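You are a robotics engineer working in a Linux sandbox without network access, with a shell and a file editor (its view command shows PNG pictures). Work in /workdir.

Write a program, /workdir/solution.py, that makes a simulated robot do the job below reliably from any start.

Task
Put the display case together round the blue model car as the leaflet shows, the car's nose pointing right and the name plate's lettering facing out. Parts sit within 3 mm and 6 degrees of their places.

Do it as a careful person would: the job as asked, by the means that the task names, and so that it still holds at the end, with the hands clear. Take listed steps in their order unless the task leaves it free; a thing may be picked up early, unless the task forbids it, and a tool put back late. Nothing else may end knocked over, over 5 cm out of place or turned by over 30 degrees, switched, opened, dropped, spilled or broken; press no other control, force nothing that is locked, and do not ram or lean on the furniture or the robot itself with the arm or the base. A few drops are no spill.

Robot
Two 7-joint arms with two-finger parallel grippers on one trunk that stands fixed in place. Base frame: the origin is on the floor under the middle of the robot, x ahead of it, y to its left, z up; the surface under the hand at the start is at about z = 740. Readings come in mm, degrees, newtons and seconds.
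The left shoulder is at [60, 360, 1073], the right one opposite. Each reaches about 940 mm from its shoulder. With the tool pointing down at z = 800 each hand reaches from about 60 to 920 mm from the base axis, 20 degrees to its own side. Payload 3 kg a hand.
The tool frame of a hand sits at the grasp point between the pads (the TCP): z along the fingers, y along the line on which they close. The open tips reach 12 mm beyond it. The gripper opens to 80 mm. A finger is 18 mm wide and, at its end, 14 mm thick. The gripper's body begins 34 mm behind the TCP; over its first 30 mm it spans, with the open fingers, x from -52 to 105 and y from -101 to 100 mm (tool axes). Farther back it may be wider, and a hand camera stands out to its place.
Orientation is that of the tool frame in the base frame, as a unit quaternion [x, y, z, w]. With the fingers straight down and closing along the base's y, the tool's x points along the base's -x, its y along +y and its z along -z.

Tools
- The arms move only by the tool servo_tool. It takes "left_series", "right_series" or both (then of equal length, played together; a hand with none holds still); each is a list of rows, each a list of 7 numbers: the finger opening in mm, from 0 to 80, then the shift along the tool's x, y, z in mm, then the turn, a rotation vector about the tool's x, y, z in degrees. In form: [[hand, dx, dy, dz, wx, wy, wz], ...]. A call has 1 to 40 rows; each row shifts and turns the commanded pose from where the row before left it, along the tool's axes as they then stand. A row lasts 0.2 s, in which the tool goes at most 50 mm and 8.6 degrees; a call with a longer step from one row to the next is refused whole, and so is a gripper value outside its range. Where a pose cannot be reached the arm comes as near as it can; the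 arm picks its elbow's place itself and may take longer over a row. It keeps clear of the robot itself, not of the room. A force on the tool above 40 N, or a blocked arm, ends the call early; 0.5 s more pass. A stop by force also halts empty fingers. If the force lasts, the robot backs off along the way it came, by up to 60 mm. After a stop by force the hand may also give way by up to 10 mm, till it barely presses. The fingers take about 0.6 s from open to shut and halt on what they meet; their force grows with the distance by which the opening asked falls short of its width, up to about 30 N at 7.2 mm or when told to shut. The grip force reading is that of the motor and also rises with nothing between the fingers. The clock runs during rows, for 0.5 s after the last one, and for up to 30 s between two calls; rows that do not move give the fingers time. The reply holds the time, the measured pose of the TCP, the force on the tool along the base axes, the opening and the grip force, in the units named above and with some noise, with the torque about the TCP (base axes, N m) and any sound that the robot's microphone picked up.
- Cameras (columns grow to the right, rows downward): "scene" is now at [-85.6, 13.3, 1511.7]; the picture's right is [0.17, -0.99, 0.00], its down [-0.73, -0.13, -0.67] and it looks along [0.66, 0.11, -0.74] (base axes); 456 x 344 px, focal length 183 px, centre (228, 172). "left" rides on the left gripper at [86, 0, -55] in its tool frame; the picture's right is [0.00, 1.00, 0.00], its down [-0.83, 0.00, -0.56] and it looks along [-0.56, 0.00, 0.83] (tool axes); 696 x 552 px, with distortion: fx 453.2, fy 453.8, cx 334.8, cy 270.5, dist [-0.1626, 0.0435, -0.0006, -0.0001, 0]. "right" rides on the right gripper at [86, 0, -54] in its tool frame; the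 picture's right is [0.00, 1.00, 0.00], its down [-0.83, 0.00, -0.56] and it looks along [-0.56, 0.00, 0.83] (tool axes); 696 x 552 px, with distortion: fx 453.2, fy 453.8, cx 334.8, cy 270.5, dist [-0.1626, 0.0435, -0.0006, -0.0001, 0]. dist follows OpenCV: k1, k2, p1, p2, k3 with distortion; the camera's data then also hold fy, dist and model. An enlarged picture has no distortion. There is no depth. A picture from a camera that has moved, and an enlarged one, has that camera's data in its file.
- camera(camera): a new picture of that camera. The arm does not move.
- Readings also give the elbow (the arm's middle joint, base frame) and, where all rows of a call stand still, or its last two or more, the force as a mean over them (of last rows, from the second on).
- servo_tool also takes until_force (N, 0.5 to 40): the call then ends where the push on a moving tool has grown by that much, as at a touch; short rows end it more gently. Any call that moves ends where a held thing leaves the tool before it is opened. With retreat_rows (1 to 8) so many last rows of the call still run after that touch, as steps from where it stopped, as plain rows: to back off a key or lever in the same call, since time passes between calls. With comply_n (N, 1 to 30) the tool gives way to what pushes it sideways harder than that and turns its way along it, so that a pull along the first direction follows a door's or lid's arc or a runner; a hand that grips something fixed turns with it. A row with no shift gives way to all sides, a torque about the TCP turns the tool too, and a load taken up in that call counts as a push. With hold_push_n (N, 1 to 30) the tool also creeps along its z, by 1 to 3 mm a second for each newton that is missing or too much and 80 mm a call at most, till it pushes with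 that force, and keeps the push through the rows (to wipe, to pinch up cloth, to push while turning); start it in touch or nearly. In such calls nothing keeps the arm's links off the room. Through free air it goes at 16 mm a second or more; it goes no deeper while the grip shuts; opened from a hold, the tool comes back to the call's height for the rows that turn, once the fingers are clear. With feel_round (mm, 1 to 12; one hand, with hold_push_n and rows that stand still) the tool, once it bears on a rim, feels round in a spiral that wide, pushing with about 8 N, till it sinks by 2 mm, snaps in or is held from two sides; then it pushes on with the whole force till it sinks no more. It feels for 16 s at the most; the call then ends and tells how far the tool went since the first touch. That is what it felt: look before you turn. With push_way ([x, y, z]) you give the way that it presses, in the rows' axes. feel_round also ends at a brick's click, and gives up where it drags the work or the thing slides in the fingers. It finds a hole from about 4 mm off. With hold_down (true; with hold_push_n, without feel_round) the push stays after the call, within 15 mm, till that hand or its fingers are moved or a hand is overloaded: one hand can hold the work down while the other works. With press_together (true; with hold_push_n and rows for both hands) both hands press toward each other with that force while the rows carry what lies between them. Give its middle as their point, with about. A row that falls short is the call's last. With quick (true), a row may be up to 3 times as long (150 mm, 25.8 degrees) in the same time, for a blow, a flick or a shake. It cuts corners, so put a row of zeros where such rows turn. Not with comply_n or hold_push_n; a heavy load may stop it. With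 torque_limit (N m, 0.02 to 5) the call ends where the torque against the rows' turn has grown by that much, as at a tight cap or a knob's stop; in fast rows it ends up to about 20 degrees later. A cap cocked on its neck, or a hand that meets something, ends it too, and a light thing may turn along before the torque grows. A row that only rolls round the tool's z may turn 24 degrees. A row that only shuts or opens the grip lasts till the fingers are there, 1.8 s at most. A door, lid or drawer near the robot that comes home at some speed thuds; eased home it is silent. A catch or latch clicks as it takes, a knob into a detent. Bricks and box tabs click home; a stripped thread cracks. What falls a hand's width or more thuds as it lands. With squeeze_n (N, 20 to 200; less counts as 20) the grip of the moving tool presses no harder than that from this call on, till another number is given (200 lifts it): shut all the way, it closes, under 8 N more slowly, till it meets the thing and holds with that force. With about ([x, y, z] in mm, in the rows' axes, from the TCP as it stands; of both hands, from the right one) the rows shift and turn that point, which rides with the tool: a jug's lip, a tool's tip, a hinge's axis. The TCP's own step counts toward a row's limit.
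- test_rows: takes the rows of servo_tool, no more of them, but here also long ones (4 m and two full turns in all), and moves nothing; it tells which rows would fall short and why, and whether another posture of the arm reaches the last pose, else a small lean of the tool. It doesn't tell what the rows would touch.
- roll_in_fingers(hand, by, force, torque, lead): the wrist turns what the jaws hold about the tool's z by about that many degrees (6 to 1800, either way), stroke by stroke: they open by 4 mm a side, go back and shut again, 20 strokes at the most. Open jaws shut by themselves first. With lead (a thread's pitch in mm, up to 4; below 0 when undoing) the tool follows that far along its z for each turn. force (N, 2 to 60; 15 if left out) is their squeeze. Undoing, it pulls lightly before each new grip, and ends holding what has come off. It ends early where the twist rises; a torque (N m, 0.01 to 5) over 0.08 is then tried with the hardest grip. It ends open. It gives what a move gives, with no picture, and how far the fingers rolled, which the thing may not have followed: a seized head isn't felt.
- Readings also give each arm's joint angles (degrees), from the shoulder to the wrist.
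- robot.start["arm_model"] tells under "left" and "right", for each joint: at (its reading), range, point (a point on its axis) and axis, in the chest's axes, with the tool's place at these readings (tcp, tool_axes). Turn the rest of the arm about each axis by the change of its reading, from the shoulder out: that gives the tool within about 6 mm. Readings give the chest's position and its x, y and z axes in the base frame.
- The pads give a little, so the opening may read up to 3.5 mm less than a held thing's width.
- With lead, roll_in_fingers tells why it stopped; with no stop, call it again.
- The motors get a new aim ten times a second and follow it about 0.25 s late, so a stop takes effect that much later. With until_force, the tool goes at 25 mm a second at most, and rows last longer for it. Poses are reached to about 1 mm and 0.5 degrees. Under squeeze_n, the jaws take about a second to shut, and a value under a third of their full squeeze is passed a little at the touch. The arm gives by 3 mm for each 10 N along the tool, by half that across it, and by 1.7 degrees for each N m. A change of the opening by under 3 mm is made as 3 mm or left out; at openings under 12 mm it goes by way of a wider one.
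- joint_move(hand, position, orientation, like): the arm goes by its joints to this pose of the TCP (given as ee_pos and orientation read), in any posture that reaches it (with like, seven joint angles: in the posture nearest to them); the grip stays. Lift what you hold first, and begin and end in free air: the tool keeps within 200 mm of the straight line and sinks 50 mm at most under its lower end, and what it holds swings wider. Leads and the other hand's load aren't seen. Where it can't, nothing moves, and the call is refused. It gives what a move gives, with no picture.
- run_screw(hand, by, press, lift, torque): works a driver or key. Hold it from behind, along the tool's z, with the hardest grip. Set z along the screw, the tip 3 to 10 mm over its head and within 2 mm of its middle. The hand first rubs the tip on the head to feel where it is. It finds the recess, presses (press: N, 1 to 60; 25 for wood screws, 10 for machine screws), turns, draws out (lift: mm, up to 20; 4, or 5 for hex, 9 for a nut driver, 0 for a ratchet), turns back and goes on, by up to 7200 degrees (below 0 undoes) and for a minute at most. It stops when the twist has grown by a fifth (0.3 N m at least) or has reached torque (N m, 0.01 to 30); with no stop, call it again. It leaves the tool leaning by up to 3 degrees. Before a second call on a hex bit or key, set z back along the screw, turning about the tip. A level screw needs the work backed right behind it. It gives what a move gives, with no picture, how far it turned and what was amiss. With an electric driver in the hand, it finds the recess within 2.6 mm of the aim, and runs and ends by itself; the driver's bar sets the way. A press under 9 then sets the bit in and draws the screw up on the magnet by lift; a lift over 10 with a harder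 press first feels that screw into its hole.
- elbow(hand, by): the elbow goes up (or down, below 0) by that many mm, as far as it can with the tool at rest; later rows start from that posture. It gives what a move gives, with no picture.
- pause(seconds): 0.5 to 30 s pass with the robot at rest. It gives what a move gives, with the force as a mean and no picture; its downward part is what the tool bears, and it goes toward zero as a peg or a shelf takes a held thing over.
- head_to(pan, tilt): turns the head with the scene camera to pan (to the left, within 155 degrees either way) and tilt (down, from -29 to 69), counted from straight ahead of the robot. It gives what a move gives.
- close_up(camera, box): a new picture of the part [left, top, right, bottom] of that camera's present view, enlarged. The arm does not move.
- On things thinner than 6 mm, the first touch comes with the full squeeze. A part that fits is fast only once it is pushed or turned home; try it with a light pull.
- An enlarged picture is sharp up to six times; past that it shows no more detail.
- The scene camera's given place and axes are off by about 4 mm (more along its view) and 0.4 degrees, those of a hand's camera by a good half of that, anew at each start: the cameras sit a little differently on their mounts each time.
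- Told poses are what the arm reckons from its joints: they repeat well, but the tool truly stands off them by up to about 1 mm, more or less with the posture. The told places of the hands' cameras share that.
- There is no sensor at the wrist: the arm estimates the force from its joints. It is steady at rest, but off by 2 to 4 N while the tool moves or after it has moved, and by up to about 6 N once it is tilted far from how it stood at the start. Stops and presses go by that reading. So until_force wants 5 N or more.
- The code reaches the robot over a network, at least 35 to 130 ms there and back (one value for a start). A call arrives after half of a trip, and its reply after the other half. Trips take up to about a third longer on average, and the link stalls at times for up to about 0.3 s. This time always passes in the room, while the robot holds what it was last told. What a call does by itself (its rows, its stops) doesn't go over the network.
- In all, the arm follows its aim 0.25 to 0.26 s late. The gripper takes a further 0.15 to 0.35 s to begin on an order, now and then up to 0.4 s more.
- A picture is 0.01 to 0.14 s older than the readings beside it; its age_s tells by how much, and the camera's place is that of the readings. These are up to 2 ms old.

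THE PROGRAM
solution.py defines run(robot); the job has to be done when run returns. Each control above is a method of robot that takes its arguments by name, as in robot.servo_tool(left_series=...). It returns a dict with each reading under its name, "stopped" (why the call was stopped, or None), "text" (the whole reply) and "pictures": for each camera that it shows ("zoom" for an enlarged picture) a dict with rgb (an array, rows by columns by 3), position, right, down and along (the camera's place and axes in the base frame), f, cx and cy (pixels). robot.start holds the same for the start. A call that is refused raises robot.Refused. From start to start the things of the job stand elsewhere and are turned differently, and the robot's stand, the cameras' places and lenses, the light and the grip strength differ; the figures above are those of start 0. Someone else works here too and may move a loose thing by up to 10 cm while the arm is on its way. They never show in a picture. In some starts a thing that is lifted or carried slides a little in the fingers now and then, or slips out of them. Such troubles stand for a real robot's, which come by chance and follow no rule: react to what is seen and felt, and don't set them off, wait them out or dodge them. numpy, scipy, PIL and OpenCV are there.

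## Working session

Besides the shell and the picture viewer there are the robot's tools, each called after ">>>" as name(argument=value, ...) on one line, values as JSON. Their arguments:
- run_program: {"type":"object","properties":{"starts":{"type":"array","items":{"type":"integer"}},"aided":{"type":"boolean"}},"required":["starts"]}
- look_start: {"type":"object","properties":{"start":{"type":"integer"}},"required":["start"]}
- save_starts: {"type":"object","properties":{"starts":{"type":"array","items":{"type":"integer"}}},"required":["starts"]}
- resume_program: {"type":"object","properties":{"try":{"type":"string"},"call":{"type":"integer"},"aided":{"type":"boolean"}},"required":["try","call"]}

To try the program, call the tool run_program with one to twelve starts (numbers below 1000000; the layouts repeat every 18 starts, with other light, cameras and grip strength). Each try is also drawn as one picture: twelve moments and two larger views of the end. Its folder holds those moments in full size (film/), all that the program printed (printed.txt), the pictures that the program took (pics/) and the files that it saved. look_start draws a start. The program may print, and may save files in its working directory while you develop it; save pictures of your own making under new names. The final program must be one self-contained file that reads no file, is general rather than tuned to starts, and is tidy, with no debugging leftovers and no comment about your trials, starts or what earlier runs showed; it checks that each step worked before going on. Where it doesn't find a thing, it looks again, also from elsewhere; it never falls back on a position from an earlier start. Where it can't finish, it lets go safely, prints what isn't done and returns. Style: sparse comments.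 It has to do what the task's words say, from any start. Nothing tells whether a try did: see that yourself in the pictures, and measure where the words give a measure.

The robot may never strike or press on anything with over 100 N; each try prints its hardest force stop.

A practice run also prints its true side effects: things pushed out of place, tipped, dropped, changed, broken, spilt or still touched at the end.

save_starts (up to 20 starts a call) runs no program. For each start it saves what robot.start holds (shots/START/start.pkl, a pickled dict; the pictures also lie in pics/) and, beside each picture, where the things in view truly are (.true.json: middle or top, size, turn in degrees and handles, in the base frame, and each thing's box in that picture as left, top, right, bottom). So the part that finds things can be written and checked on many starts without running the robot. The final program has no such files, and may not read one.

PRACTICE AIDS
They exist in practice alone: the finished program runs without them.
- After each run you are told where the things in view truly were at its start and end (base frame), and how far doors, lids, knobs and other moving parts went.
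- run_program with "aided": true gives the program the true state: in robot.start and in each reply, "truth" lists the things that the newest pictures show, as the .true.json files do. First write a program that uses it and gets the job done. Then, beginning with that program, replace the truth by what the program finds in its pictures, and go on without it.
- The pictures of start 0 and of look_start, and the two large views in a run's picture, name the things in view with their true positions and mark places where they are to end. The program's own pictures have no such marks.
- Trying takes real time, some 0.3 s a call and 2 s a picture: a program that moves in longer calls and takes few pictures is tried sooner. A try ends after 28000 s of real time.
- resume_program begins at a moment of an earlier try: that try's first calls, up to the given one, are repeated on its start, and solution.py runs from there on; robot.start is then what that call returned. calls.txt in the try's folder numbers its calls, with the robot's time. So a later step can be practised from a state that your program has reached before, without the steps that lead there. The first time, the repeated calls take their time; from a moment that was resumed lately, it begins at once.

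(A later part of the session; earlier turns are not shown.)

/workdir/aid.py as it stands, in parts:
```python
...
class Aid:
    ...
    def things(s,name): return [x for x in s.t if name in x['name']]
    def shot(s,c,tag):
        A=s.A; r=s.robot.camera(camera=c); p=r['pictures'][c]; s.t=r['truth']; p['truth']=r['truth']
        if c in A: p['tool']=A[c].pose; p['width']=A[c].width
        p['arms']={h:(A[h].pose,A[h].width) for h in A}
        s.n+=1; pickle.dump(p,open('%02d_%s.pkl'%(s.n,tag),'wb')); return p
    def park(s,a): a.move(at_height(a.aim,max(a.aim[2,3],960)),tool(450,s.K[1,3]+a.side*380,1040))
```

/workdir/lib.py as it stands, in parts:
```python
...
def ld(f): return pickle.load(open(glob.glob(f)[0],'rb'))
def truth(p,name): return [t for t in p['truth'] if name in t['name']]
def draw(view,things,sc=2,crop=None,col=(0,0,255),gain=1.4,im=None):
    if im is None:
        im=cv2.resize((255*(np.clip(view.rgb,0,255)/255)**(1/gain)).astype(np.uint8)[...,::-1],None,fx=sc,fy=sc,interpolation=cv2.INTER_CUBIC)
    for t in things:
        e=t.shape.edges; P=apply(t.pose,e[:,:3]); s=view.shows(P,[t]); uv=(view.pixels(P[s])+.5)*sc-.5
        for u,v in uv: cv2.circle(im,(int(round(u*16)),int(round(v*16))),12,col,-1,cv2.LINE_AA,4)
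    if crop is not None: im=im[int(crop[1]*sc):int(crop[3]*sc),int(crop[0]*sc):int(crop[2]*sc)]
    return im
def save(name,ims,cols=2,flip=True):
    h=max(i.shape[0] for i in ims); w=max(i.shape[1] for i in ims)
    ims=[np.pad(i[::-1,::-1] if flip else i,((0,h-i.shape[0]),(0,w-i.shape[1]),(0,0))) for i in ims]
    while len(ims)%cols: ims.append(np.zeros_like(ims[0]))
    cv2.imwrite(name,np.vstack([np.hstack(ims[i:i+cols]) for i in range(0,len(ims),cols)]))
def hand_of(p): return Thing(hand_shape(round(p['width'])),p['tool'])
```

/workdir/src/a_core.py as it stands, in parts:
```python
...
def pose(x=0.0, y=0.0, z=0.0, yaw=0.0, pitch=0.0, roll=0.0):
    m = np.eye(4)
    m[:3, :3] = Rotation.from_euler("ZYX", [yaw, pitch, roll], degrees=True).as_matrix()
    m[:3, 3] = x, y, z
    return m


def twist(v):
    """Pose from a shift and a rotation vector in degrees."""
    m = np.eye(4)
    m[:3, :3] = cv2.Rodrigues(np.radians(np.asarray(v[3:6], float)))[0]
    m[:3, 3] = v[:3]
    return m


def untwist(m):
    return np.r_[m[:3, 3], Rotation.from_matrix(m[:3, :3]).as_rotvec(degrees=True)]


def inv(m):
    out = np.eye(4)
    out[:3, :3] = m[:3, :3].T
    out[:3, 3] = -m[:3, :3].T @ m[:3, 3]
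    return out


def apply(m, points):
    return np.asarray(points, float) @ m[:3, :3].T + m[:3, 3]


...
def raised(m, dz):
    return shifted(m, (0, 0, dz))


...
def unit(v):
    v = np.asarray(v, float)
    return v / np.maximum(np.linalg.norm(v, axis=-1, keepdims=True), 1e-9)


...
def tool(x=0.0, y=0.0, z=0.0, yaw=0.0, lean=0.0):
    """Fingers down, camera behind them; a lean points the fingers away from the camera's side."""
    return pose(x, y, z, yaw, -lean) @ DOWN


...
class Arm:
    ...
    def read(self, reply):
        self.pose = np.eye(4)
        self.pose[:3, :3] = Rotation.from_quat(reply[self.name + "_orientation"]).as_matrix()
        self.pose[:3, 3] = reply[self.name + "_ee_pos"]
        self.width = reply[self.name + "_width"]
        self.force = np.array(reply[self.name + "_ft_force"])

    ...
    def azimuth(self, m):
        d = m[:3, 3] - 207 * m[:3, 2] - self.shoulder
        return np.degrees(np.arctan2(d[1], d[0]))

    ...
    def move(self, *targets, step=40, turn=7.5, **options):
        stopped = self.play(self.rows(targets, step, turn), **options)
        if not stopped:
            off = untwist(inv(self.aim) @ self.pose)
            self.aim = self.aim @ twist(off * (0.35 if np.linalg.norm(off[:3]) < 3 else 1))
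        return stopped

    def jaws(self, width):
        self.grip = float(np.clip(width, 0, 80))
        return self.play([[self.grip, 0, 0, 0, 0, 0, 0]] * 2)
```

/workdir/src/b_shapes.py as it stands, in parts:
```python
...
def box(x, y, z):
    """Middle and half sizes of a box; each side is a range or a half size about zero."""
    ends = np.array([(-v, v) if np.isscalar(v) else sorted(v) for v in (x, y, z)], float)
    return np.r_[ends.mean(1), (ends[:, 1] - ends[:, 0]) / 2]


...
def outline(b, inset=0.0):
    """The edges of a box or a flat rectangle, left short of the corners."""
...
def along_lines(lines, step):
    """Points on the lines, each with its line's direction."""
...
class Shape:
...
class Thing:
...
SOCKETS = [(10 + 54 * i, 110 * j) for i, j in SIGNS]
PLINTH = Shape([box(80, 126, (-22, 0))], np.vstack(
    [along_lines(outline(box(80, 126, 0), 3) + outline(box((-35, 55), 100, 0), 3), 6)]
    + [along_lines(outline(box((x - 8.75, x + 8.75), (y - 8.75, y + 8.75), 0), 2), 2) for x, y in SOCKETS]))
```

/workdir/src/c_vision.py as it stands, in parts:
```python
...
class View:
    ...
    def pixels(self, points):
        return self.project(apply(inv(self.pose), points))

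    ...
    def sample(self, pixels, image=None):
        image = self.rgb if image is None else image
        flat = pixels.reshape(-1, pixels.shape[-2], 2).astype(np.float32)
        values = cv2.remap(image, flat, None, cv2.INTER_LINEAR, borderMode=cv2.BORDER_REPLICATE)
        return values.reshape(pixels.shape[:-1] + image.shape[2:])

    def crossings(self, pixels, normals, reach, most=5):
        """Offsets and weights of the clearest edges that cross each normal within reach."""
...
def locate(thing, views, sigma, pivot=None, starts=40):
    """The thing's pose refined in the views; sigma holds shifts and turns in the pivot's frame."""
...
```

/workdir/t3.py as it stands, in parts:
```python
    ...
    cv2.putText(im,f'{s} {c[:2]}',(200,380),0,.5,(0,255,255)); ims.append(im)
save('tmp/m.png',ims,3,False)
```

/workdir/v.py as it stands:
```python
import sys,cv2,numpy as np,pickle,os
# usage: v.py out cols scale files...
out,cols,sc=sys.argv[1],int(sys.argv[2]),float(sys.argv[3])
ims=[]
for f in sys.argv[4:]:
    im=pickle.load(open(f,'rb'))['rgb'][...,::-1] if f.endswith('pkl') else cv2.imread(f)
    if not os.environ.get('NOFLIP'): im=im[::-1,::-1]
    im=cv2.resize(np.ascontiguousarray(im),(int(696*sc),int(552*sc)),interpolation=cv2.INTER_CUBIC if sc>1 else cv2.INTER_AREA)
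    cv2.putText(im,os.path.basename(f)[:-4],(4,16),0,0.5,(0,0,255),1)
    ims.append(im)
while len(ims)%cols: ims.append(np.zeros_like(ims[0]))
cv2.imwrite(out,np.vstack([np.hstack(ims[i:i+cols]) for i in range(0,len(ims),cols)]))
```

>>> run_program(starts=[1], aided=true)

```text
start 1: the program ran to its end; ended at 64 s after 19 calls; force stops 0; side effects: none; picture: runs/014_start1/film.png
truly, at the start (base frame, mm): slotted corner post middle [615.0, 205.0, 793.0], turned -90.0 degrees; slotted corner post middle [615.0, 155.0, 793.0], turned -90.0 degrees; slotted corner post middle [615.0, 105.0, 793.0], turned -90.0 degrees; slotted corner post middle [615.0, 55.0, 793.0], turned -90.0 degrees; blue model car middle [534.0, -262.0, 769.0], turned -133.0 degrees; long clear pane middle [490.0, -60.0, 784.0], turned 0.0 degrees; long clear pane middle [490.0, -100.0, 784.0], turned 0.0 degrees; short clear pane middle [602.0, 300.0, 784.0], turned 0.0 degrees; short clear pane middle [602.0, 260.0, 784.0], turned 0.0 degrees; clear case lid middle [569.0, 452.0, 766.0], turned 110.0 degrees; name plate middle [500.0, 285.0, 759.0], turned -2.0 degrees; case plinth middle [457.0, 115.0, 765.0], turned -90.0 degrees; display case project board middle [510.0, 105.0, 754.0], turned -90.0 degrees
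truly, at the end (base frame, mm): slotted corner post middle [615.0, 205.0, 793.0], turned -90.0 degrees; slotted corner post middle [615.0, 155.0, 793.0], turned -90.0 degrees; slotted corner post middle [615.0, 105.0, 793.0], turned -90.0 degrees; slotted corner post middle [615.0, 55.0, 793.0], turned -90.0 degrees; blue model car middle [534.0, -262.0, 769.0], turned -133.0 degrees; long clear pane middle [490.0, -60.0, 784.0], turned 0.0 degrees; long clear pane middle [490.0, -100.0, 784.0], turned 0.0 degrees; short clear pane middle [602.0, 300.0, 784.0], turned 0.0 degrees; short clear pane middle [602.0, 260.0, 784.0], turned 0.0 degrees; clear case lid middle [569.0, 452.0, 766.0], turned 110.0 degrees; name plate middle [500.0, 285.0, 759.0], turned -2.0 degrees; folded blue t-shirt middle [610.0, 803.0, 771.0], turned -89.0 degrees
yaw [447. 115. 931.] [ 198. -230. 1339.] sw 6 [ 37.  21.  14. 112.  -7.  48.  56.]
yaw [447. 115. 932.] [ 186. -221. 1340.] sw 2 [ 45.  20.   6. 112.  -3.  47. 113.]
yaw [447. 115. 932.] [ 225. -252. 1333.] sw 14 [ 20.  24.  33. 112. -17.  49. -58.]
yaw [447. 116. 932.] [ 197. -229. 1339.] sw 6 [ 38.  21.  14. 112.  -7.  48.  56.]
m [447. -85. 932.] [ 128. -312. 1389.] sw 0 [ 26.   0.  10. 142.   0.  38.  35.]
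m [ 447. -184.  931.] [  98. -344. 1397.] sw 0 [  26.   -7.   -1.  151.    0.   36. -126.]
elbow [ 447. -184.  931.] [  98. -344. 1397.] sw 0 [  25.   -7.   -1.  151.    0.   36. -126.]
25.6 [ 0.  -0.1  0.  -0.1  0.   0.1]
jm [ 447. -184.  931.] [  98. -344. 1397.] sw 0 [  25.   -7.   -1.  151.    0.   36. -126.]
26.4 None [-0.2 -0.4  0.5  0.1 -0.   0.1]
jm [ 447. -185.  932.] [  85. -317. 1396.] sw -5 [  -9.   -9.   34.  151.    9.   37. -132.]
28.1 None [ 0.1  0.3 -0.4  0.1 -0.1  0.1]
m [ 447. -185.  932.] [  75. -295. 1393.] sw -10 [-26. -12.  52. 150.  15.  38.  13.]
m [ 407. -205. 1062.] [ -57. -273. 1365.] sw -23 [-17. -37.  37. 148.  24.  64.   4.]
m [ 457. -264.  931.] [  55. -226. 1371.] sw -24 [-52. -25.  70. 152.  36.  43.  88.]
m [ 456. -265.  931.] [  79. -328. 1397.] sw -5 [ -11.  -11.   25.  154.    8.   37. -172.]
m [457. 115. 931.] [ 232. -252. 1329.] sw 15 [ 19.  25.  33. 110. -18.  50. -28.]
m [ 457. -265.  932.] [  81. -337. 1398.] sw -3 [ -2. -11.  16. 154.   5.  36.  10.]
m [457. 115. 932.] [ 235. -254. 1328.] sw 16 [ 18.  26.  35. 110. -19.  50. -27.]
m [457. -85. 931.] [ 137. -311. 1387.] sw 1 [ 11.   2.  23. 140.  -1.  39.  35.]
m [ 458. -265. 1031.] [  18. -349. 1397.] sw -4 [  4. -22.  10. 147.   4.  54.  10.]
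```

```bash
cd /workdir
python3 - <<'EOF'
s=open('src/b_shapes.py').read()
i=s.index('PLINTH = Shape')
s=s[:i]+'''PLINTH = Shape([box(80, 126, (-22, 0))], along_lines(outline(box(80, 126, 0), 3) + outline(box((-35, 55), 100, 0), 3), 4))
'''
open('src/b_shapes.py','w').write(s)
EOF
cat > t4.py <<'EOF'
from lib import *
def calib(ps,K,sz=0.3):
    vs=[View(p) for p in ps]
    for v,p in zip(vs,ps): v.blockers=[hand_of(p)]
    pl=Thing(PLINTH,K)
    f=Fit([(v,pl) for v in vs],lambda x:[inv(v.told@twist(x[:6]))@K@pose(*x[6:]) for v in vs],[3,3,5,.4,.4,.4,3,3,sz,.5],60)
    return f,vs
if __name__=='__main__':
  for s in (1,5,7,12,16):
    for h in 'lr':
        ps=[ld(f) for f in sorted(glob.glob(f'runs/011_start{s}/*_cal{h}.pkl'))]
        ex=[ld(f) for f in sorted(glob.glob(f'runs/011_start{s}/*_lean{h}.pkl')+glob.glob(f'runs/011_start{s}/*_high{h}.pkl'))]
        c=truth(ps[0],'plinth')[0]['centre']; K=pose(c[0],c[1],772)
        f,vs=calib(ps,K); print(s,h,f.x,round(f.match,2))
        g,_=calib(ps+ex,K,3); print('    ',g.x,round(g.match,2))
        g,_=calib(ps[1:],K); print('    ',g.x,round(g.match,2))
        res=[]
        for p in ps+ex:
            v=View(p,twist(f.x[:6])); v.blockers=[hand_of(p)]
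            res.append(locate(Thing(PLINTH,K@pose(*f.x[6:])),[v],[2,2,2,.3,.3,.3]).x[:3])
        print('       ',np.array(res).round(1).tolist())
EOF
python3 t4.py
```

```text
1 l [-0.07  0.8   4.73 -0.09 -0.19 -0.1  -0.9  -0.91  0.   -0.04] 0.79
     [ 0.49  0.84  4.74 -0.07 -0.31 -0.11 -0.88 -0.97 -0.07 -0.06] 0.78
     [-0.14  1.28  4.82 -0.   -0.18 -0.11 -0.79 -0.94  0.01 -0.05] 0.79
        [[-0.1, 0.0, 0.0], [0.1, 0.2, -0.1], [0.0, -0.2, -0.1], [-0.0, -0.3, 0.4], [0.5, -0.2, -0.3], [0.1, -0.3, 0.0], [0.1, 0.3, -0.4]]
1 r [-0.12  0.65  3.1   0.17  0.1   0.01 -0.64 -0.5  -0.    0.01] 0.66
     [ 0.01  0.67  2.01  0.    0.08 -0.04 -0.68 -0.45  1.23  0.07] 0.64
     [ 0.17  0.49  3.1   0.14  0.03 -0.01 -0.7  -0.57  0.    0.01] 0.68
        [[-0.1, 0.3, -0.1], [-0.0, 0.3, 0.1], [-0.0, -0.5, 0.0], [0.0, 0.1, 0.1], [0.3, 0.0, 0.3], [-0.3, -0.0, -0.3], [-0.5, 0.1, -0.1]]
5 l [ 0.77  1.35 -0.97  0.03 -0.12 -0.1   0.53 -0.43 -0.01  0.09] 0.8
     [ 0.79  1.63 -1.85 -0.05 -0.13 -0.09  0.52 -0.5   1.    0.09] 0.79
     [ 0.62  1.51 -0.9   0.05 -0.1  -0.07  0.59 -0.42 -0.01  0.09] 0.8
        [[-0.1, -0.1, -0.1], [0.1, 0.2, -0.0], [0.0, 0.0, -0.1], [-0.0, -0.1, 0.3], [0.3, -0.0, 0.2], [-0.3, -0.1, -0.1], [-0.1, -0.1, -0.2]]
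5 r [-2.29  0.17  1.78  0.01 -0.12 -0.08  1.03 -0.47  0.   -0.09] 0.75
     [-2.14  0.78  1.15  0.05 -0.1  -0.28  1.02 -0.47  0.78  0.1 ] 0.75
     [-1.95  0.05  1.77  0.01 -0.2  -0.11  0.94 -0.54 -0.   -0.08] 0.79
        [[-0.1, 0.1, 0.0], [-0.0, 0.2, 0.1], [-0.0, -0.2, 0.0], [-0.0, 0.0, 0.1], [0.1, 0.2, 0.1], [-0.3, -0.4, -0.1], [0.0, 0.2, 0.2]]
7 l [-0.01  0.1   1.96 -0.01  0.08  0.16 -0.37  1.29  0.01  0.09] 0.72
     [ 0.41 -0.03  1.73 -0.09 -0.04  0.22 -0.39  1.26  0.34 -0.03] 0.71
     [ 0.36  0.28  2.08  0.04 -0.    0.09 -0.36  1.16  0.01  0.11] 0.73
        [[-0.1, -0.1, -0.3], [0.1, -0.2, -0.1], [0.0, -0.1, 0.0], [-0.1, -0.3, 0.4], [-0.2, -0.2, 0.4], [-0.1, 0.0, -0.1], [-0.3, 0.1, -0.1]]
7 r [ 0.36  0.34  2.84  0.19 -0.08 -0.05 -0.89  2.73  0.01 -0.  ] 0.68
     [ 0.6   1.49  1.01  0.19 -0.07 -0.29 -0.9   2.71  2.13  0.21] 0.67
     [ 0.63  0.41  2.78  0.21 -0.13 -0.1  -0.92  2.7   0.01  0.  ] 0.7
        [[-0.0, -0.4, 0.4], [-0.0, -0.1, 0.4], [0.0, -0.2, -0.1], [0.1, -0.4, -0.4], [0.9, 0.0, 0.1], [-0.4, -0.5, -0.1], [0.1, 0.1, -0.2]]
12 l [ 0.61 -0.09  2.31 -0.06  0.17  0.13  0.21  0.51  0.01 -0.03] 0.71
     [ 0.7   0.23  1.6  -0.1   0.14  0.15  0.2   0.45  0.88 -0.06] 0.71
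     [ 0.79 -0.44  2.34 -0.1   0.13  0.1   0.1   0.45  0.01 -0.01] 0.74
        [[-0.1, -0.3, -0.5], [-0.1, -0.1, -0.0], [0.0, -0.0, 0.1], [-0.1, -0.0, 0.2], [0.1, -0.2, 0.3], [-0.2, -0.1, -0.1], [-0.1, -0.1, -0.3]]
12 r [ 0.14  0.42  6.79  0.33  0.01  0.04 -0.95  0.73  0.02 -0.03] 0.79
     [ 0.21  0.85  5.64  0.26 -0.01  0.07 -0.97  0.69  1.38 -0.06] 0.78
     [ 0.29  0.25  6.78  0.31 -0.02  0.02 -1.01  0.71  0.03 -0.03] 0.82
        [[-0.1, -0.0, -0.1], [0.0, -0.1, 0.2], [-0.0, 0.1, -0.0], [0.0, -0.2, 0.0], [0.5, -0.1, 0.4], [-0.2, -0.1, -0.1], [-0.0, -0.1, -0.1]]
16 l [-0.68  1.33  0.39  0.29 -0.13  0.04  0.31  0.13 -0.01  0.12] 0.79
     [-0.55  0.92  0.02  0.15 -0.16  0.04  0.29  0.07  0.33  0.09] 0.79
     [-0.87  0.97  0.23  0.24 -0.08  0.08  0.16  0.26 -0.01  0.1 ] 0.8
        [[0.1, -0.1, 0.3], [-0.1, 0.1, -0.0], [0.1, -0.1, -0.2], [-0.0, 0.1, 0.4], [0.2, -0.0, 0.2], [0.0, -0.1, -0.2], [-0.3, 0.0, -0.1]]
16 r [ 1.68  1.37 -1.02  0.05 -0.05 -0.15  0.48  0.01 -0.01 -0.07] 0.79
     [ 2.09  1.59 -2.05 -0.05 -0.16 -0.09  0.47 -0.11  1.13 -0.17] 0.76
     [ 1.96  1.42 -1.02  0.05 -0.11 -0.18  0.52 -0.04 -0.01 -0.06] 0.81
        [[-0.0, -0.0, 0.1], [0.1, -0.2, -0.0], [-0.0, -0.0, 0.1], [0.0, -0.1, -0.1], [0.6, -0.4, -0.0], [-0.3, -0.2, 0.1], [-0.1, 0.3, -0.5]]
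```

```bash
cd /workdir; cat > t5.py <<'EOF'
from lib import *
from t4 import calib
res=8
ys=np.arange(-75,75,1/res); zs=np.arange(-25,20,1/res); Z,Y=np.meshgrid(zs,ys,indexing='ij')
ims=[]
for s in (1,5,7,12,16):
    for h in 'lr':
        ps=[ld(f) for f in sorted(glob.glob(f'runs/011_start{s}/*_cal{h}.pkl'))]
        ex=[ld(f) for f in sorted(glob.glob(f'runs/011_start{s}/*_lean{h}.pkl'))]
        c=truth(ps[0],'plinth')[0]['centre']; K=pose(c[0],c[1],772)
        out=[]
        for m in (np.zeros(6),calib(ps,K)[0].x[:6],calib(ps+ex,K,3)[0].x[:6]):
            p=ps[2]; v=View(p,twist(m))
            im=v.sample(v.pixels(apply(p['tool'],np.stack([0*Y+9,Y,Z],-1)))); g=im.mean(2)
            def edge(line,c):
                d=abs(np.gradient(cv2.GaussianBlur(line[None],(0,0),2)[0])); return c[d.argmax()]
            r=[]
            for sg in (1,-1):
                sel=(ys*sg>42)&(ys*sg<47); zz=(zs>6)&(zs<18); r.append(edge(g[zz][:,sel].mean(1),zs[zz]))
            for sg in (1,-1):
                sel=(ys*sg>46)&(ys*sg<57); zz=(zs>4)&(zs<8); r.append(edge(g[zz][:,sel].mean(0),ys[sel]))
            out.append(np.array([(r[0]+r[1])/2,(r[2]+r[3])/2,(r[2]-r[3])/2]))
        print(s,h,*out)
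        if s in (1,12): ims.append((255*(im/255)**.6).astype(np.uint8)[...,::-1])
save('tmp/m.png',ims[:2],1,False)
EOF
python3 t5.py
```

```text
1 l [ 9.62 -0.44 52.06] [10.19 -0.75 49.75] [10.06 -0.69 49.69]
1 r [ 8.75 -1.06 50.69] [ 9.44 -0.94 49.31] [ 8.38 -0.81 49.44]
5 l [11.44 -0.56 49.31] [ 9.44  0.06 48.94] [ 8.5  0.  49. ]
5 r [ 7.75  1.31 49.06] [ 8.19 -1.12 48.38] [ 7.5  -1.   48.38]
7 l [ 9.25  0.06 50.31] [ 9.88  0.06 49.56] [ 9.69  0.06 49.56]
7 r [ 8.81  1.12 50.  ] [ 9.81  1.38 48.88] [ 7.81  1.69 48.94]
12 l [ 9.31 -1.06 50.19] [10.12 -0.25 49.38] [ 9.31 -0.25 49.38]
12 r [ 7.38  0.5  52.38] [10.06  0.69 49.81] [ 8.94  0.69 49.94]
16 l [ 9.94  1.19 49.44] [ 9.06  0.12 48.75] [ 8.94  0.12 48.88]
16 r [10.31 -2.06 49.06] [ 8.38 -0.31 48.69] [ 7.19 -0.25 48.75]
```

View /workdir/tmp/m.png

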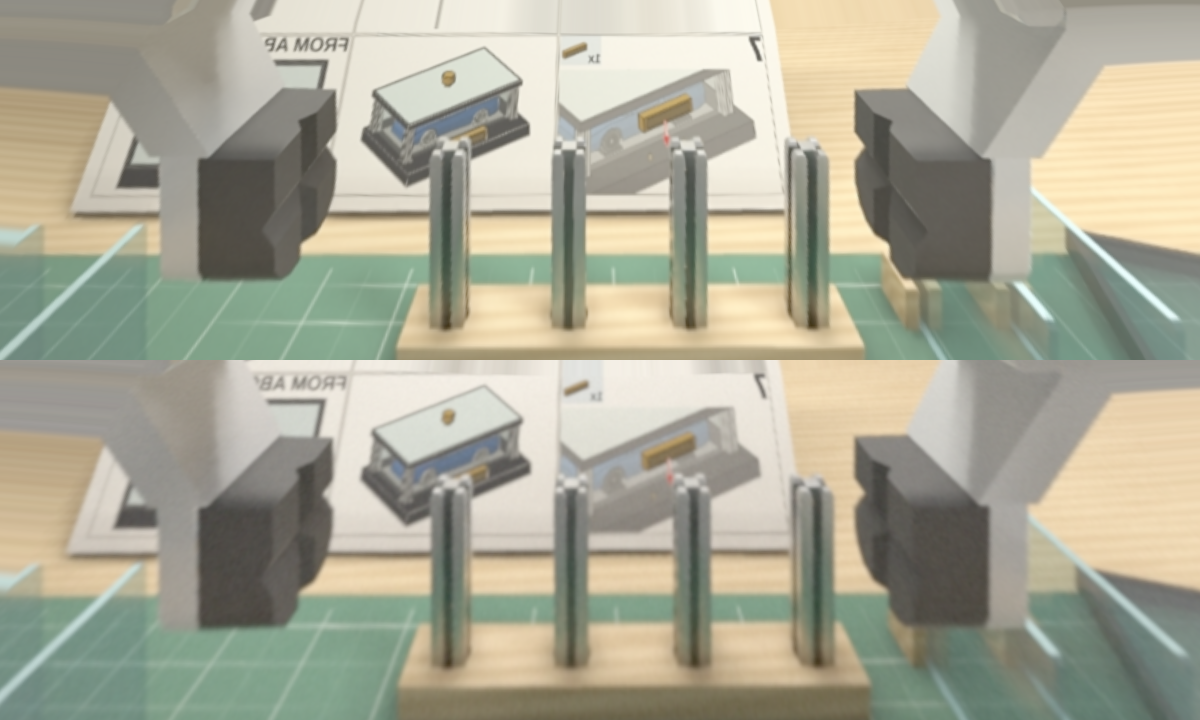

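```bash
cd /workdir; cat > t6.py <<'EOF'
from lib import *
from t4 import calib
from scipy.optimize import minimize
def pads(w,q):
    x0,x1,yo,zt,zb,yi,yf=q; L=[]
    for s in (1,-1):
        o=w/2
        L+=[((x0,s*(o+yo),zb+1),(x0,s*(o+yo),zt-1)),((x0,s*(o+yi+1),zt),(x0,s*(o+yf-1.5),zt)),((x0-1,s*(o+yo),zb),(x1+1,s*(o+yo),zb)),
            ((x1,s*(o+yi+1),zb),(x1,s*(o+yo-1),zb)),((x0,s*(o+yf),zb+1),(x0,s*(o+yf),zt-1.5)),((x1,s*(o+yi),zb+.7),(x1,s*(o+yi),zb+5))]
    return L
data=[]
for s in (1,5,7,12,16):
    for h in 'lr':
        ps=[ld(f) for f in sorted(glob.glob(f'runs/011_start{s}/*_cal{h}.pkl'))]
        ex=[ld(f) for f in sorted(glob.glob(f'runs/011_start{s}/*_lean{h}.pkl')+glob.glob(f'runs/011_start{s}/*_high{h}.pkl'))]
        c=truth(ps[0],'plinth')[0]['centre']; K=pose(c[0],c[1],772)
        m=calib(ps,K)[0].x[:6]
        data.append([(View(p,twist(m)),p['tool'],p['width']) for p in (ps[0],ps[2],ex[1],ex[2])])
print([d[2] for d in data[0]])
q=np.array([9,-9,9.15,9.45,-5.5,0,14.2])
offs=np.zeros((10,3))
def resid(q,offs,reach):
    out=[]
    for D,o in zip(data,offs):
        for v,T,w in D:
            e=along_lines(pads(w,q),1.0); M=T@pose(*o)
            uv=v.pixels(apply(M,e[:,:3])); n=unit(v.pixels(apply(M,e[:,:3]+e[:,3:]))-uv)[:,::-1]*(1,-1)
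            out.append((uv,n,v))
    return out
from scipy.optimize import least_squares
def pts(w,q):
    L=np.array(pads(w,q)); t=np.linspace(0,1,8)[:,None,None]; return (L[:,0]*(1-t)+L[:,1]*t).reshape(-1,3),np.tile(unit(L[:,1]-L[:,0]),(8,1))
for it,reach in enumerate((10,7,4,3,3)):
    tg=[]
    for D,o in zip(data,offs):
        for v,T,w in D:
            P,d=pts(w,q); M=T@pose(*o); uv=v.pixels(apply(M,P)); n=unit(v.pixels(apply(M,P+d))-uv)[:,::-1]*(1,-1)
            off,wt=v.crossings(uv,n,reach,1); tg.append((uv+off*n,n,wt[:,0]))
    def F(z):
        qq=z[:7]; oo=z[7:].reshape(10,3); r=[]; k=0
        for D,o in zip(data,oo):
            for v,T,w in D:
                uv=v.pixels(apply(T@pose(*o),pts(w,qq)[0])); t,n,wt=tg[k]; k+=1; r.append(((uv-t)*n).sum(1)*wt)
        return np.r_[np.concatenate(r),oo.mean(0)*300]
    z=least_squares(F,np.r_[q,offs.ravel()],loss='cauchy',f_scale=1).x; q=z[:7]; offs=z[7:].reshape(10,3); r=F(z)[:-3]
    print(q,np.median(abs(r)))
print(offs); print(np.median(r.reshape(-1,8,12),(0,1)), np.median(abs(r).reshape(-1,8,12),(0,1)))
ims=[]
for v,T,w in (data[0][1],data[7][3]):
    t=Thing(Shape([box(1,1,(500,501))],along_lines(pads(w,q),1)),T@pose(*offs[0 if not ims else 7])); ims.append(draw(v,[t],2.2,(40,350,660,552),gain=1.8))
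save('tmp/m.png',ims,1)
EOF
python3 t6.py
```

```text
[79.9, 79.9, 40.0, 10.0]
[  9.41 -10.06   9.06   9.19  -4.58   0.25  14.01] 1.0461864098040454
[  9.39 -10.07   9.07   9.22  -4.56   0.25  14.01] 0.9830572525270602
[  9.43 -10.03   9.06   9.2   -4.56   0.24  14.  ] 0.8579791073254982
[  9.36 -10.04   9.1    9.28  -4.54   0.24  14.02] 0.7260618339339434
[  9.32 -10.05   9.11   9.31  -4.53   0.25  14.03] 0.6919974280992671
[[ 0.37 -0.52 -0.05]
 [ 0.42 -0.75 -0.46]
 [-0.41  0.12  0.2 ]
 [-0.92 -0.97 -0.17]
 [ 0.71  0.17 -0.06]
 [-0.09  1.27  1.01]
 [ 0.09 -0.14  0.47]
 [ 0.91  0.64 -0.33]
 [-0.32  0.25 -0.19]
 [-0.76 -0.47 -0.44]]
[ 0.14  0.    0.86  0.12 -0.02  0.07 -0.17  0.   -0.19 -0.    0.    0.01] [0.74 0.77 1.56 0.56 0.51 0.59 0.54 0.77 0.87 0.48 0.51 1.25]
```

View /workdir/tmp/m.png

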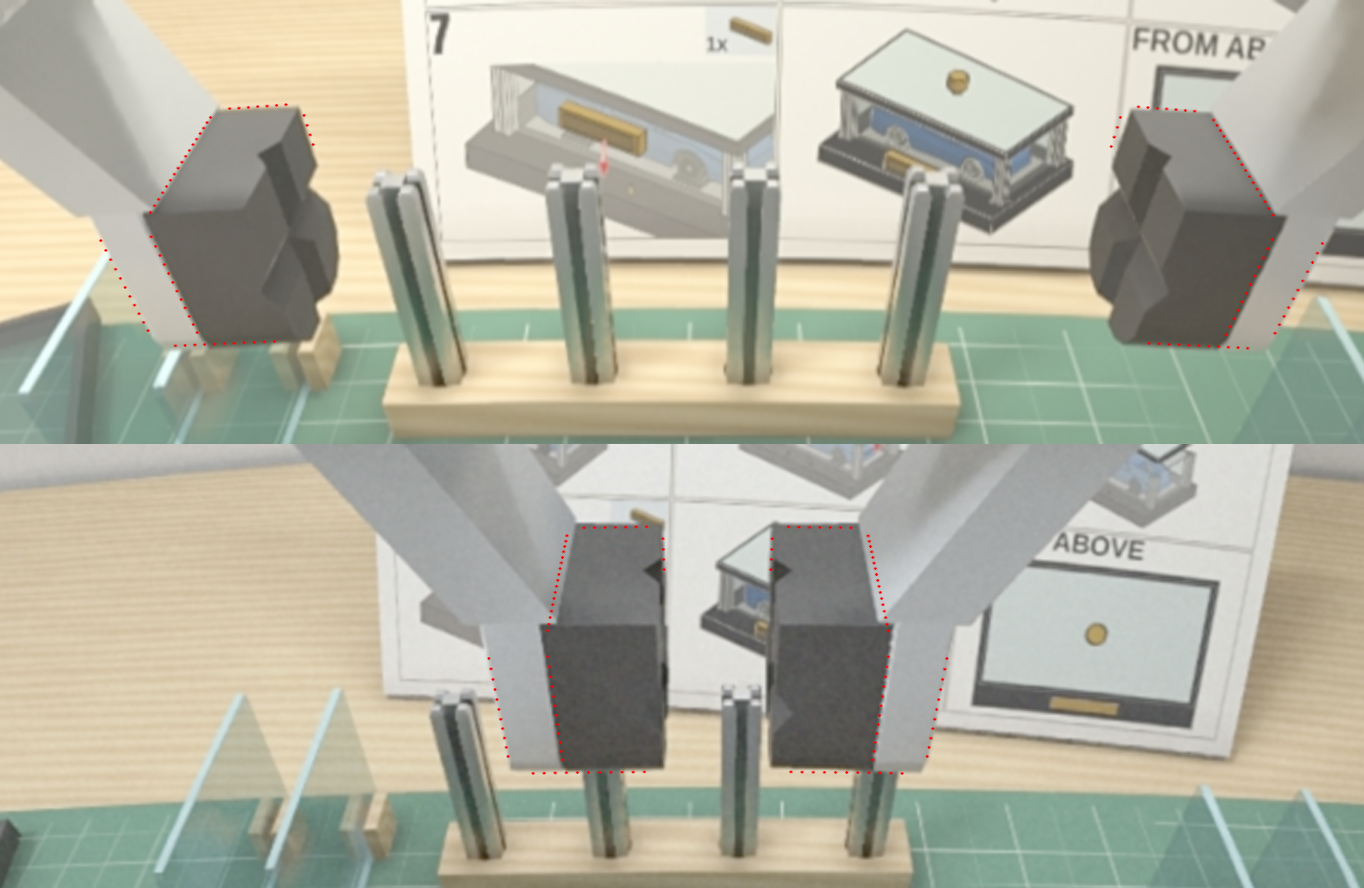

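```bash
cd /workdir; python3 - <<'EOF'
s=open('t6.py').read()
s=s.replace("x0,x1,yo,zt,zb,yi,yf=q; L=[]","y2,y3,yo,zt,zb,yi,yf=q; L=[]; x0=9.3; x1=-10")
s=s.replace("((x0-1,s*(o+yo),zb),(x1+1,s*(o+yo),zb))","((x0-1,s*(o+y2),zb),(x1+1,s*(o+y3),zb))")
s=s.replace("for p in (ps[0],ps[2],ex[1],ex[2])","for p in ps").replace("q=np.array([9,-9,9.15,9.45,-5.5,0,14.2])","q=np.array([9,9,9.15,9.45,-4.5,0,14.2])")
s=s.replace("M=T@pose(*o); uv=v.pixels(apply(M,P))","M=T@pose(*o); uv=v.pixels(apply(M,P))")
open('t6.py','w').write(s)
EOF
python3 t6.py | tail -13
```

```text
[ 9.08  8.84  8.83  9.21 -4.67  0.39 13.65] 0.7135893747884381
[ 9.07  8.85  8.82  9.22 -4.67  0.38 13.65] 0.6800628581912882
[[ 0.46 -0.5  -0.17]
 [-0.07 -0.12  0.04]
 [ 0.21  0.24  0.14]
 [ 0.7  -1.05 -0.31]
 [ 0.81 -0.06 -0.28]
 [-0.51  1.16  0.33]
 [-0.32 -0.33  0.59]
 [-0.78  0.63  0.13]
 [-0.01  0.41 -0.2 ]
 [-0.51 -0.37 -0.27]]
[0.   0.   0.   0.03 0.   0.   0.05 0.   0.   0.   0.   0.  ] [0.77 0.78 0.74 0.7  0.37 0.91 0.62 0.73 1.   0.54 0.54 0.56]
```

```bash
cd /workdir; python3 - <<'EOF'
s=open('t6.py').read()
s=s.replace("data.append([(View(p,twist(m)),p['tool'],p['width']) for p in ps])","""rel=[inv(View(p).told)@p['tool'] for p in ps+ex]; mean=rel[0]@twist(np.mean([untwist(inv(rel[0])@r) for r in rel],0))
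        if h=='l': print(untwist(inv(mean)))
        data.append([(View(p,twist(m)),View(p).told@mean,p['width']) for p in ps])""")
open('t6.py','w').write(s)
EOF
python3 t6.py | grep -v '^ \['
```

```text
[ 85.71  -0.3  -54.39 -26.84 -26.8   87.07]
[ 85.45   0.21 -54.31 -26.8  -26.84  87.04]
[ 86.1    0.05 -54.47 -26.83 -26.72  87.13]
[ 86.07  -0.22 -54.38 -26.84 -26.88  87.06]
[ 85.2    0.21 -54.5  -26.75 -26.74  87.18]
[79.9, 79.9, 79.9, 79.9]
[ 8.99  8.97  8.95  9.31 -4.63  0.47 13.8 ] 0.23335588293279141
[ 9.05  8.95  8.94  9.33 -4.63  0.47 13.8 ] 0.2295965755946576
[ 9.06  8.95  8.94  9.33 -4.63  0.47 13.8 ] 0.22286839245020268
[ 9.06  8.95  8.95  9.33 -4.63  0.47 13.8 ] 0.2242694898526755
[ 9.06  8.95  8.95  9.33 -4.63  0.47 13.8 ] 0.22040644105570434
[[ 0.58 -0.49 -0.13]
[-0.04  0.09 -0.14  0.17 -0.01 -0.04 -0.04  0.02 -0.13  0.17  0.   -0.  ] [0.16 0.45 0.25 0.27 0.22 0.11 0.2  0.36 0.26 0.34 0.24 0.11]
```

```bash
cd /workdir
ls runs/008_start0 | tr '\n' ' '; python3 v.py tmp/m.png 3 0.8 runs/008_start0/{p0b,p0z,s0b,s0z}.pkl runs/010_start2/{18,26}_*.pkl
```

```text
c0.pkl c1.pkl c2.pkl c3.pkl calls.txt film film.png l0.pkl l0z.pkl l1.pkl l2.pkl l3.pkl l4.pkl p0b.pkl p0c.pkl p0z.pkl p1b.pkl p1c.pkl p1z.pkl pics printed.txt s0a.pkl s0b.pkl s0c.pkl s0z.pkl s1a.pkl s1b.pkl s1c.pkl s1z.pkl solution.py 
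```

View /workdir/tmp/m.png

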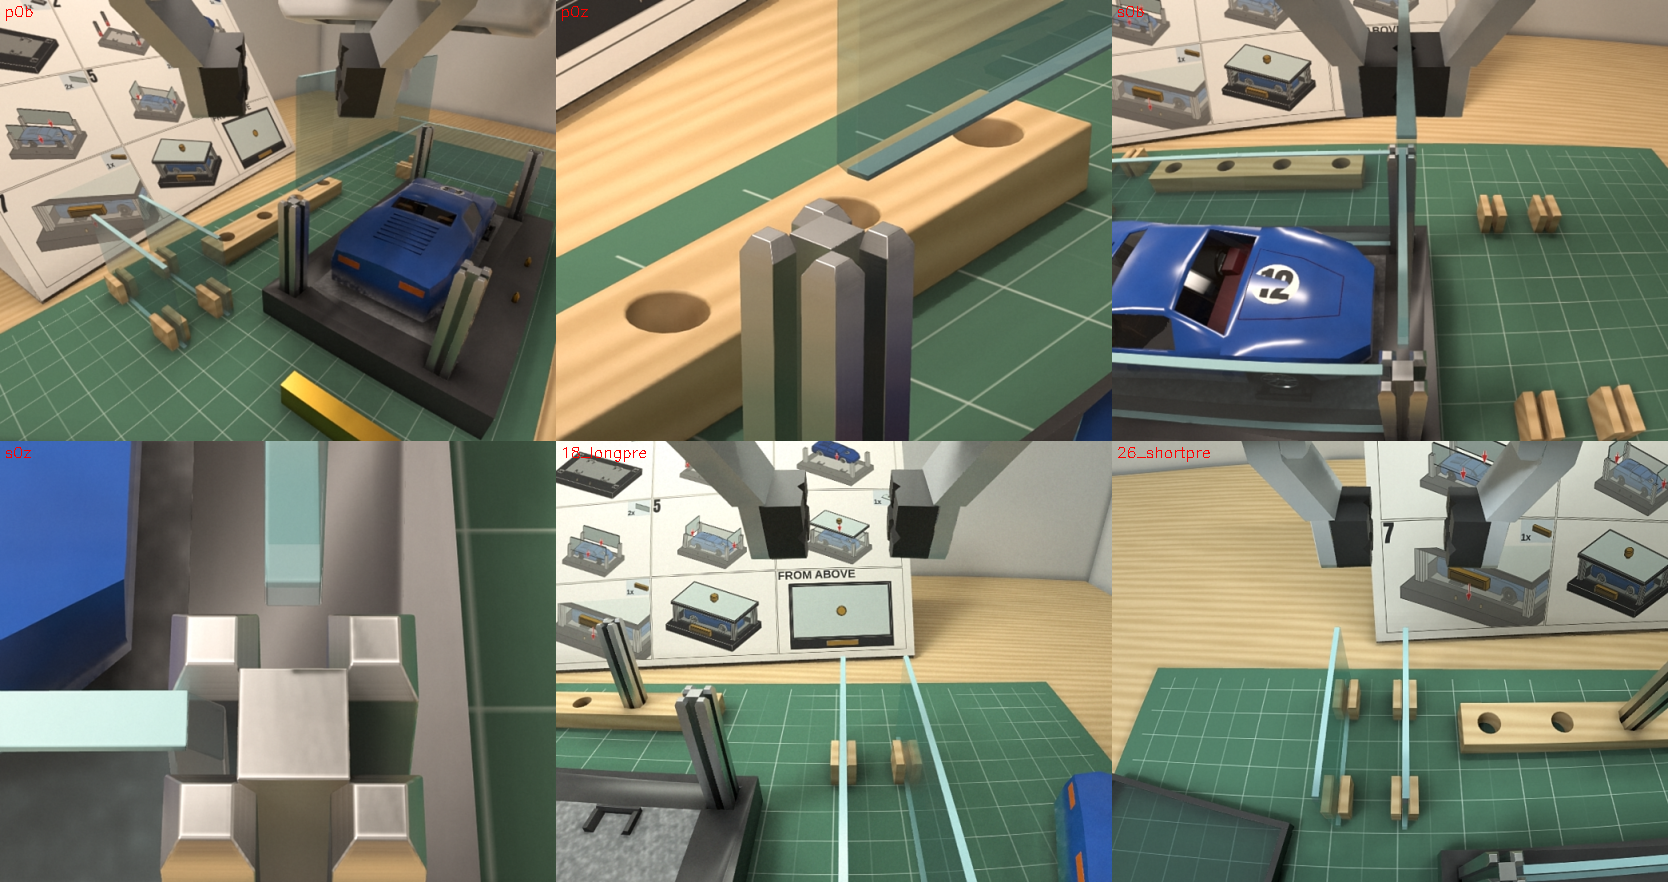

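```bash
cd /workdir; python3 v.py tmp/m.png 3 0.8 runs/011_start1/{17,19,20}_*.pkl runs/011_start16/{20,21,22}_*.pkl runs/008_start0/l{1,2,4}.pkl
```

```text
(no output)
```

View /workdir/tmp/m.png

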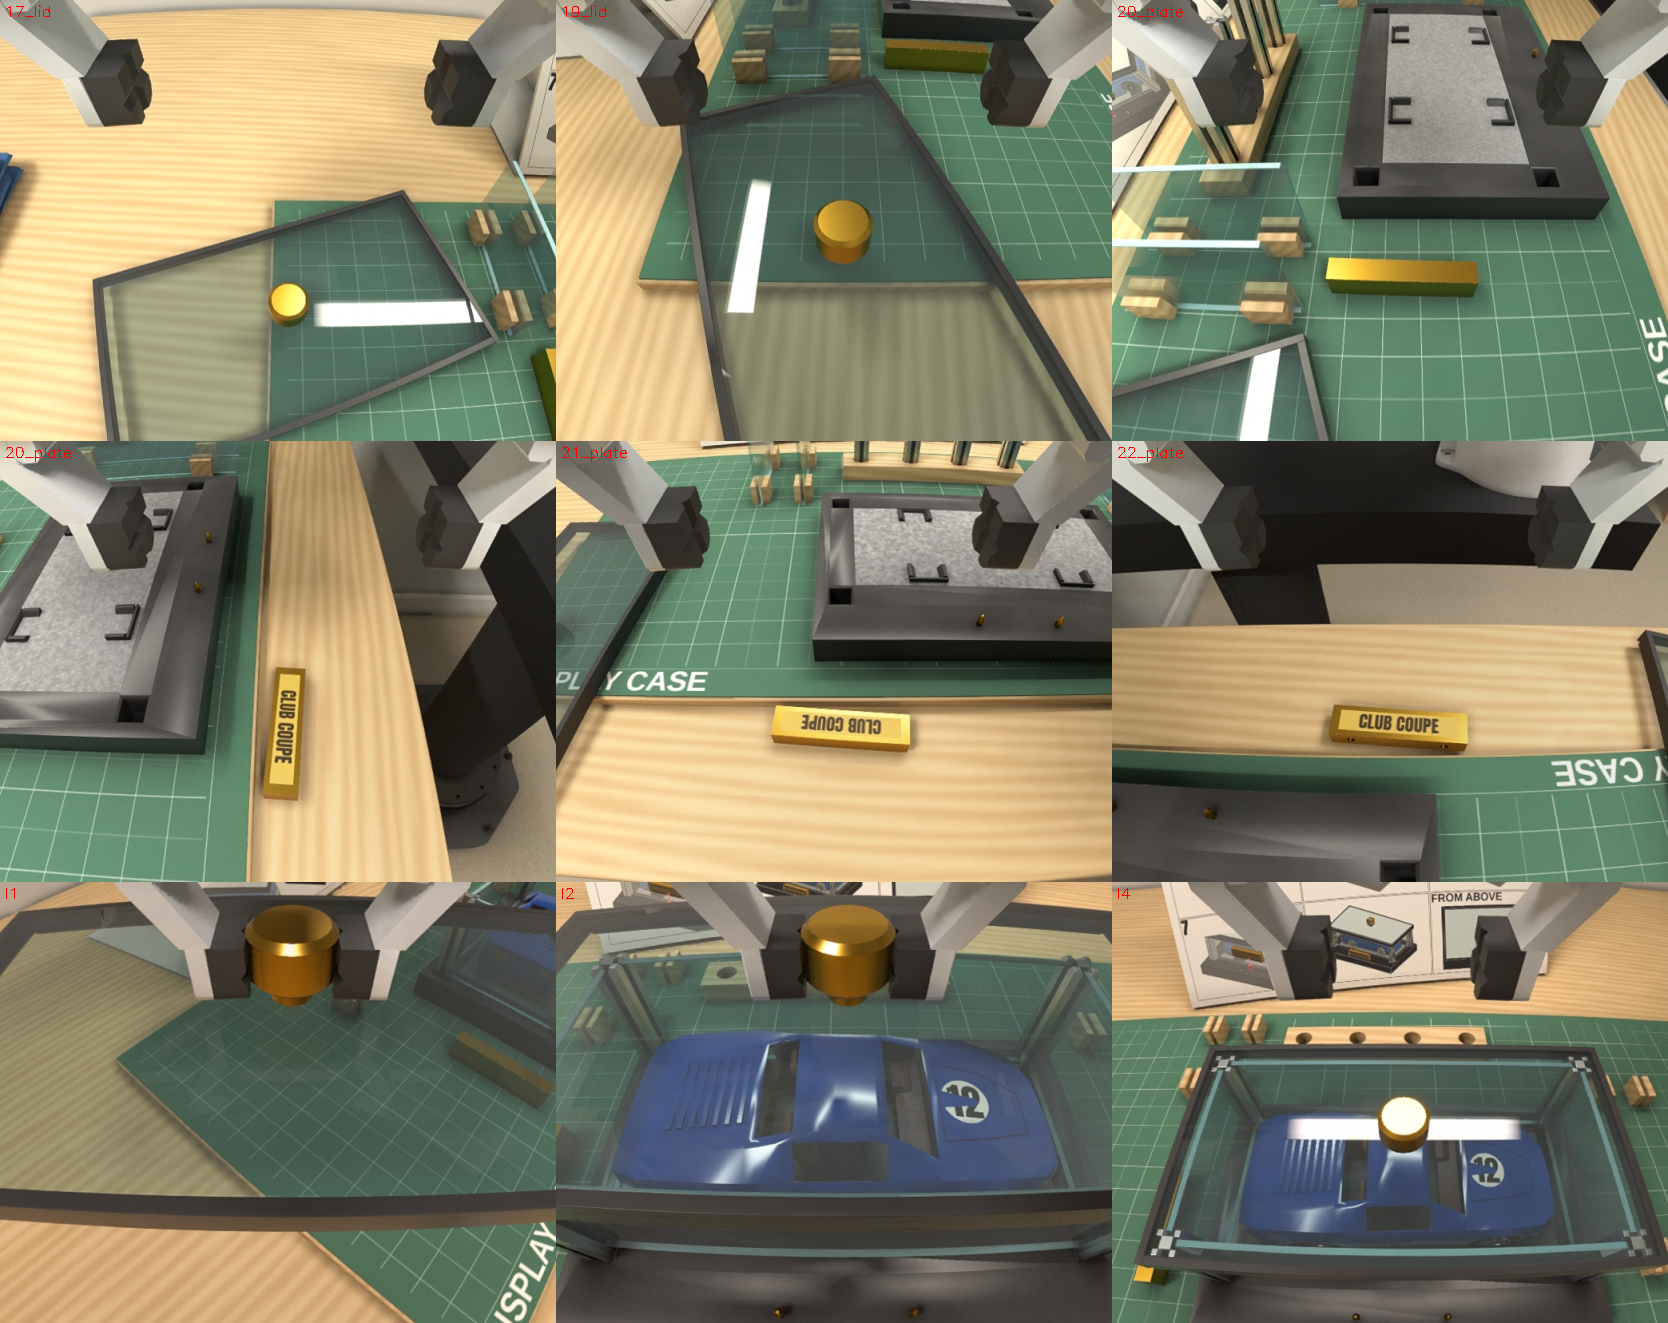

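```bash
cd /workdir; cat > e.py <<'EOF'
def run(robot):
    S=Aid(robot); K=S.K; L,R=S.A['left'],S.A['right']
    S.park(L)
    def car():
        c=S.things('car')[0]; return pose(*c['centre'],c['yaw'])
    g=tool(2,0,12,180)
    for h in (150,60,35):
        R.move(raised(car()@g,h)); S.shot('right','pre')
    R.move(car()@g,step=5,until_force=10); R.jaws(0); S.shot('right','grip'); print(R.width)
    dst=K@pose(10,-0.6,24,-90)
    R.move(raised(R.aim,100),raised(dst@g,80),raised(dst@g,15),step=25); S.shot('right','hover')
    R.move(raised(dst@g,-5),step=2,until_force=8); R.jaws(80); R.move(raised(dst@g,100)); S.shot('right','top'); print(S.things('car')[0]['centre'])
    for a,yaws in ((R,(-45,0,45,90,135,180)),(L,(-135,-90,-45))):
        for yaw in yaws:
            a.move(K@tool(10,0,130,yaw)); S.shot(a.name,'ring')
        for yaw in yaws:
            if abs(yaw)<100: a.move(K@pose(10,0,0,yaw)@tool(-60,0,135,0,25)); S.shot(a.name,'low')
        a.move(K@tool(10,0,160,0)); S.park(a)
EOF
cat src/a_core.py aid.py e.py > solution.py
```

```text
(no output)
```

>>> run_program(starts=[0], aided=true)

```text
start 0: the program ran to its end; ended at 91 s after 50 calls; force stops 0; side effects: none; picture: runs/015_start0/film.png
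truly, at the start (base frame, mm): slotted corner post middle [665.0, 205.0, 793.0], turned -90.0 degrees; slotted corner post middle [665.0, 155.0, 793.0], turned -90.0 degrees; slotted corner post middle [665.0, 105.0, 793.0], turned -90.0 degrees; slotted corner post middle [665.0, 55.0, 793.0], turned -90.0 degrees; blue model car middle [541.0, -185.0, 774.0], turned 0.0 degrees; long clear pane middle [540.0, -60.0, 784.0], turned 0.0 degrees; long clear pane middle [540.0, -100.0, 784.0], turned 0.0 degrees; short clear pane middle [652.0, 300.0, 784.0], turned 0.0 degrees; short clear pane middle [652.0, 260.0, 784.0], turned 0.0 degrees; clear case lid middle [553.0, 445.0, 766.0], turned -138.0 degrees; name plate middle [490.0, 283.0, 759.0], turned 0.0 degrees; case plinth middle [507.0, 115.0, 765.0], turned -90.0 degrees; display case project board middle [560.0, 105.0, 754.0], turned -90.0 degrees
truly, at the end (base frame, mm): slotted corner post middle [665.0, 205.0, 793.0], turned -90.0 degrees; slotted corner post middle [665.0, 155.0, 793.0], turned -90.0 degrees; slotted corner post middle [665.0, 105.0, 793.0], turned -90.0 degrees; slotted corner post middle [665.0, 55.0, 793.0], turned -90.0 degrees; blue model car middle [518.0, 115.0, 796.0], turned -90.0 degrees; long clear pane middle [540.0, -60.0, 784.0], turned 0.0 degrees; long clear pane middle [540.0, -100.0, 784.0], turned 0.0 degrees; short clear pane middle [652.0, 300.0, 784.0], turned 0.0 degrees; short clear pane middle [652.0, 260.0, 784.0], turned 0.0 degrees; clear case lid middle [553.0, 445.0, 766.0], turned -138.0 degrees; name plate middle [490.0, 283.0, 759.0], turned 0.0 degrees
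76.7
[518.0, 115.0, 796.0]
```

```bash
cd /workdir; python3 v.py tmp/m.png 5 0.5 runs/015_start0/*.pkl
```

```text
(no output)
```

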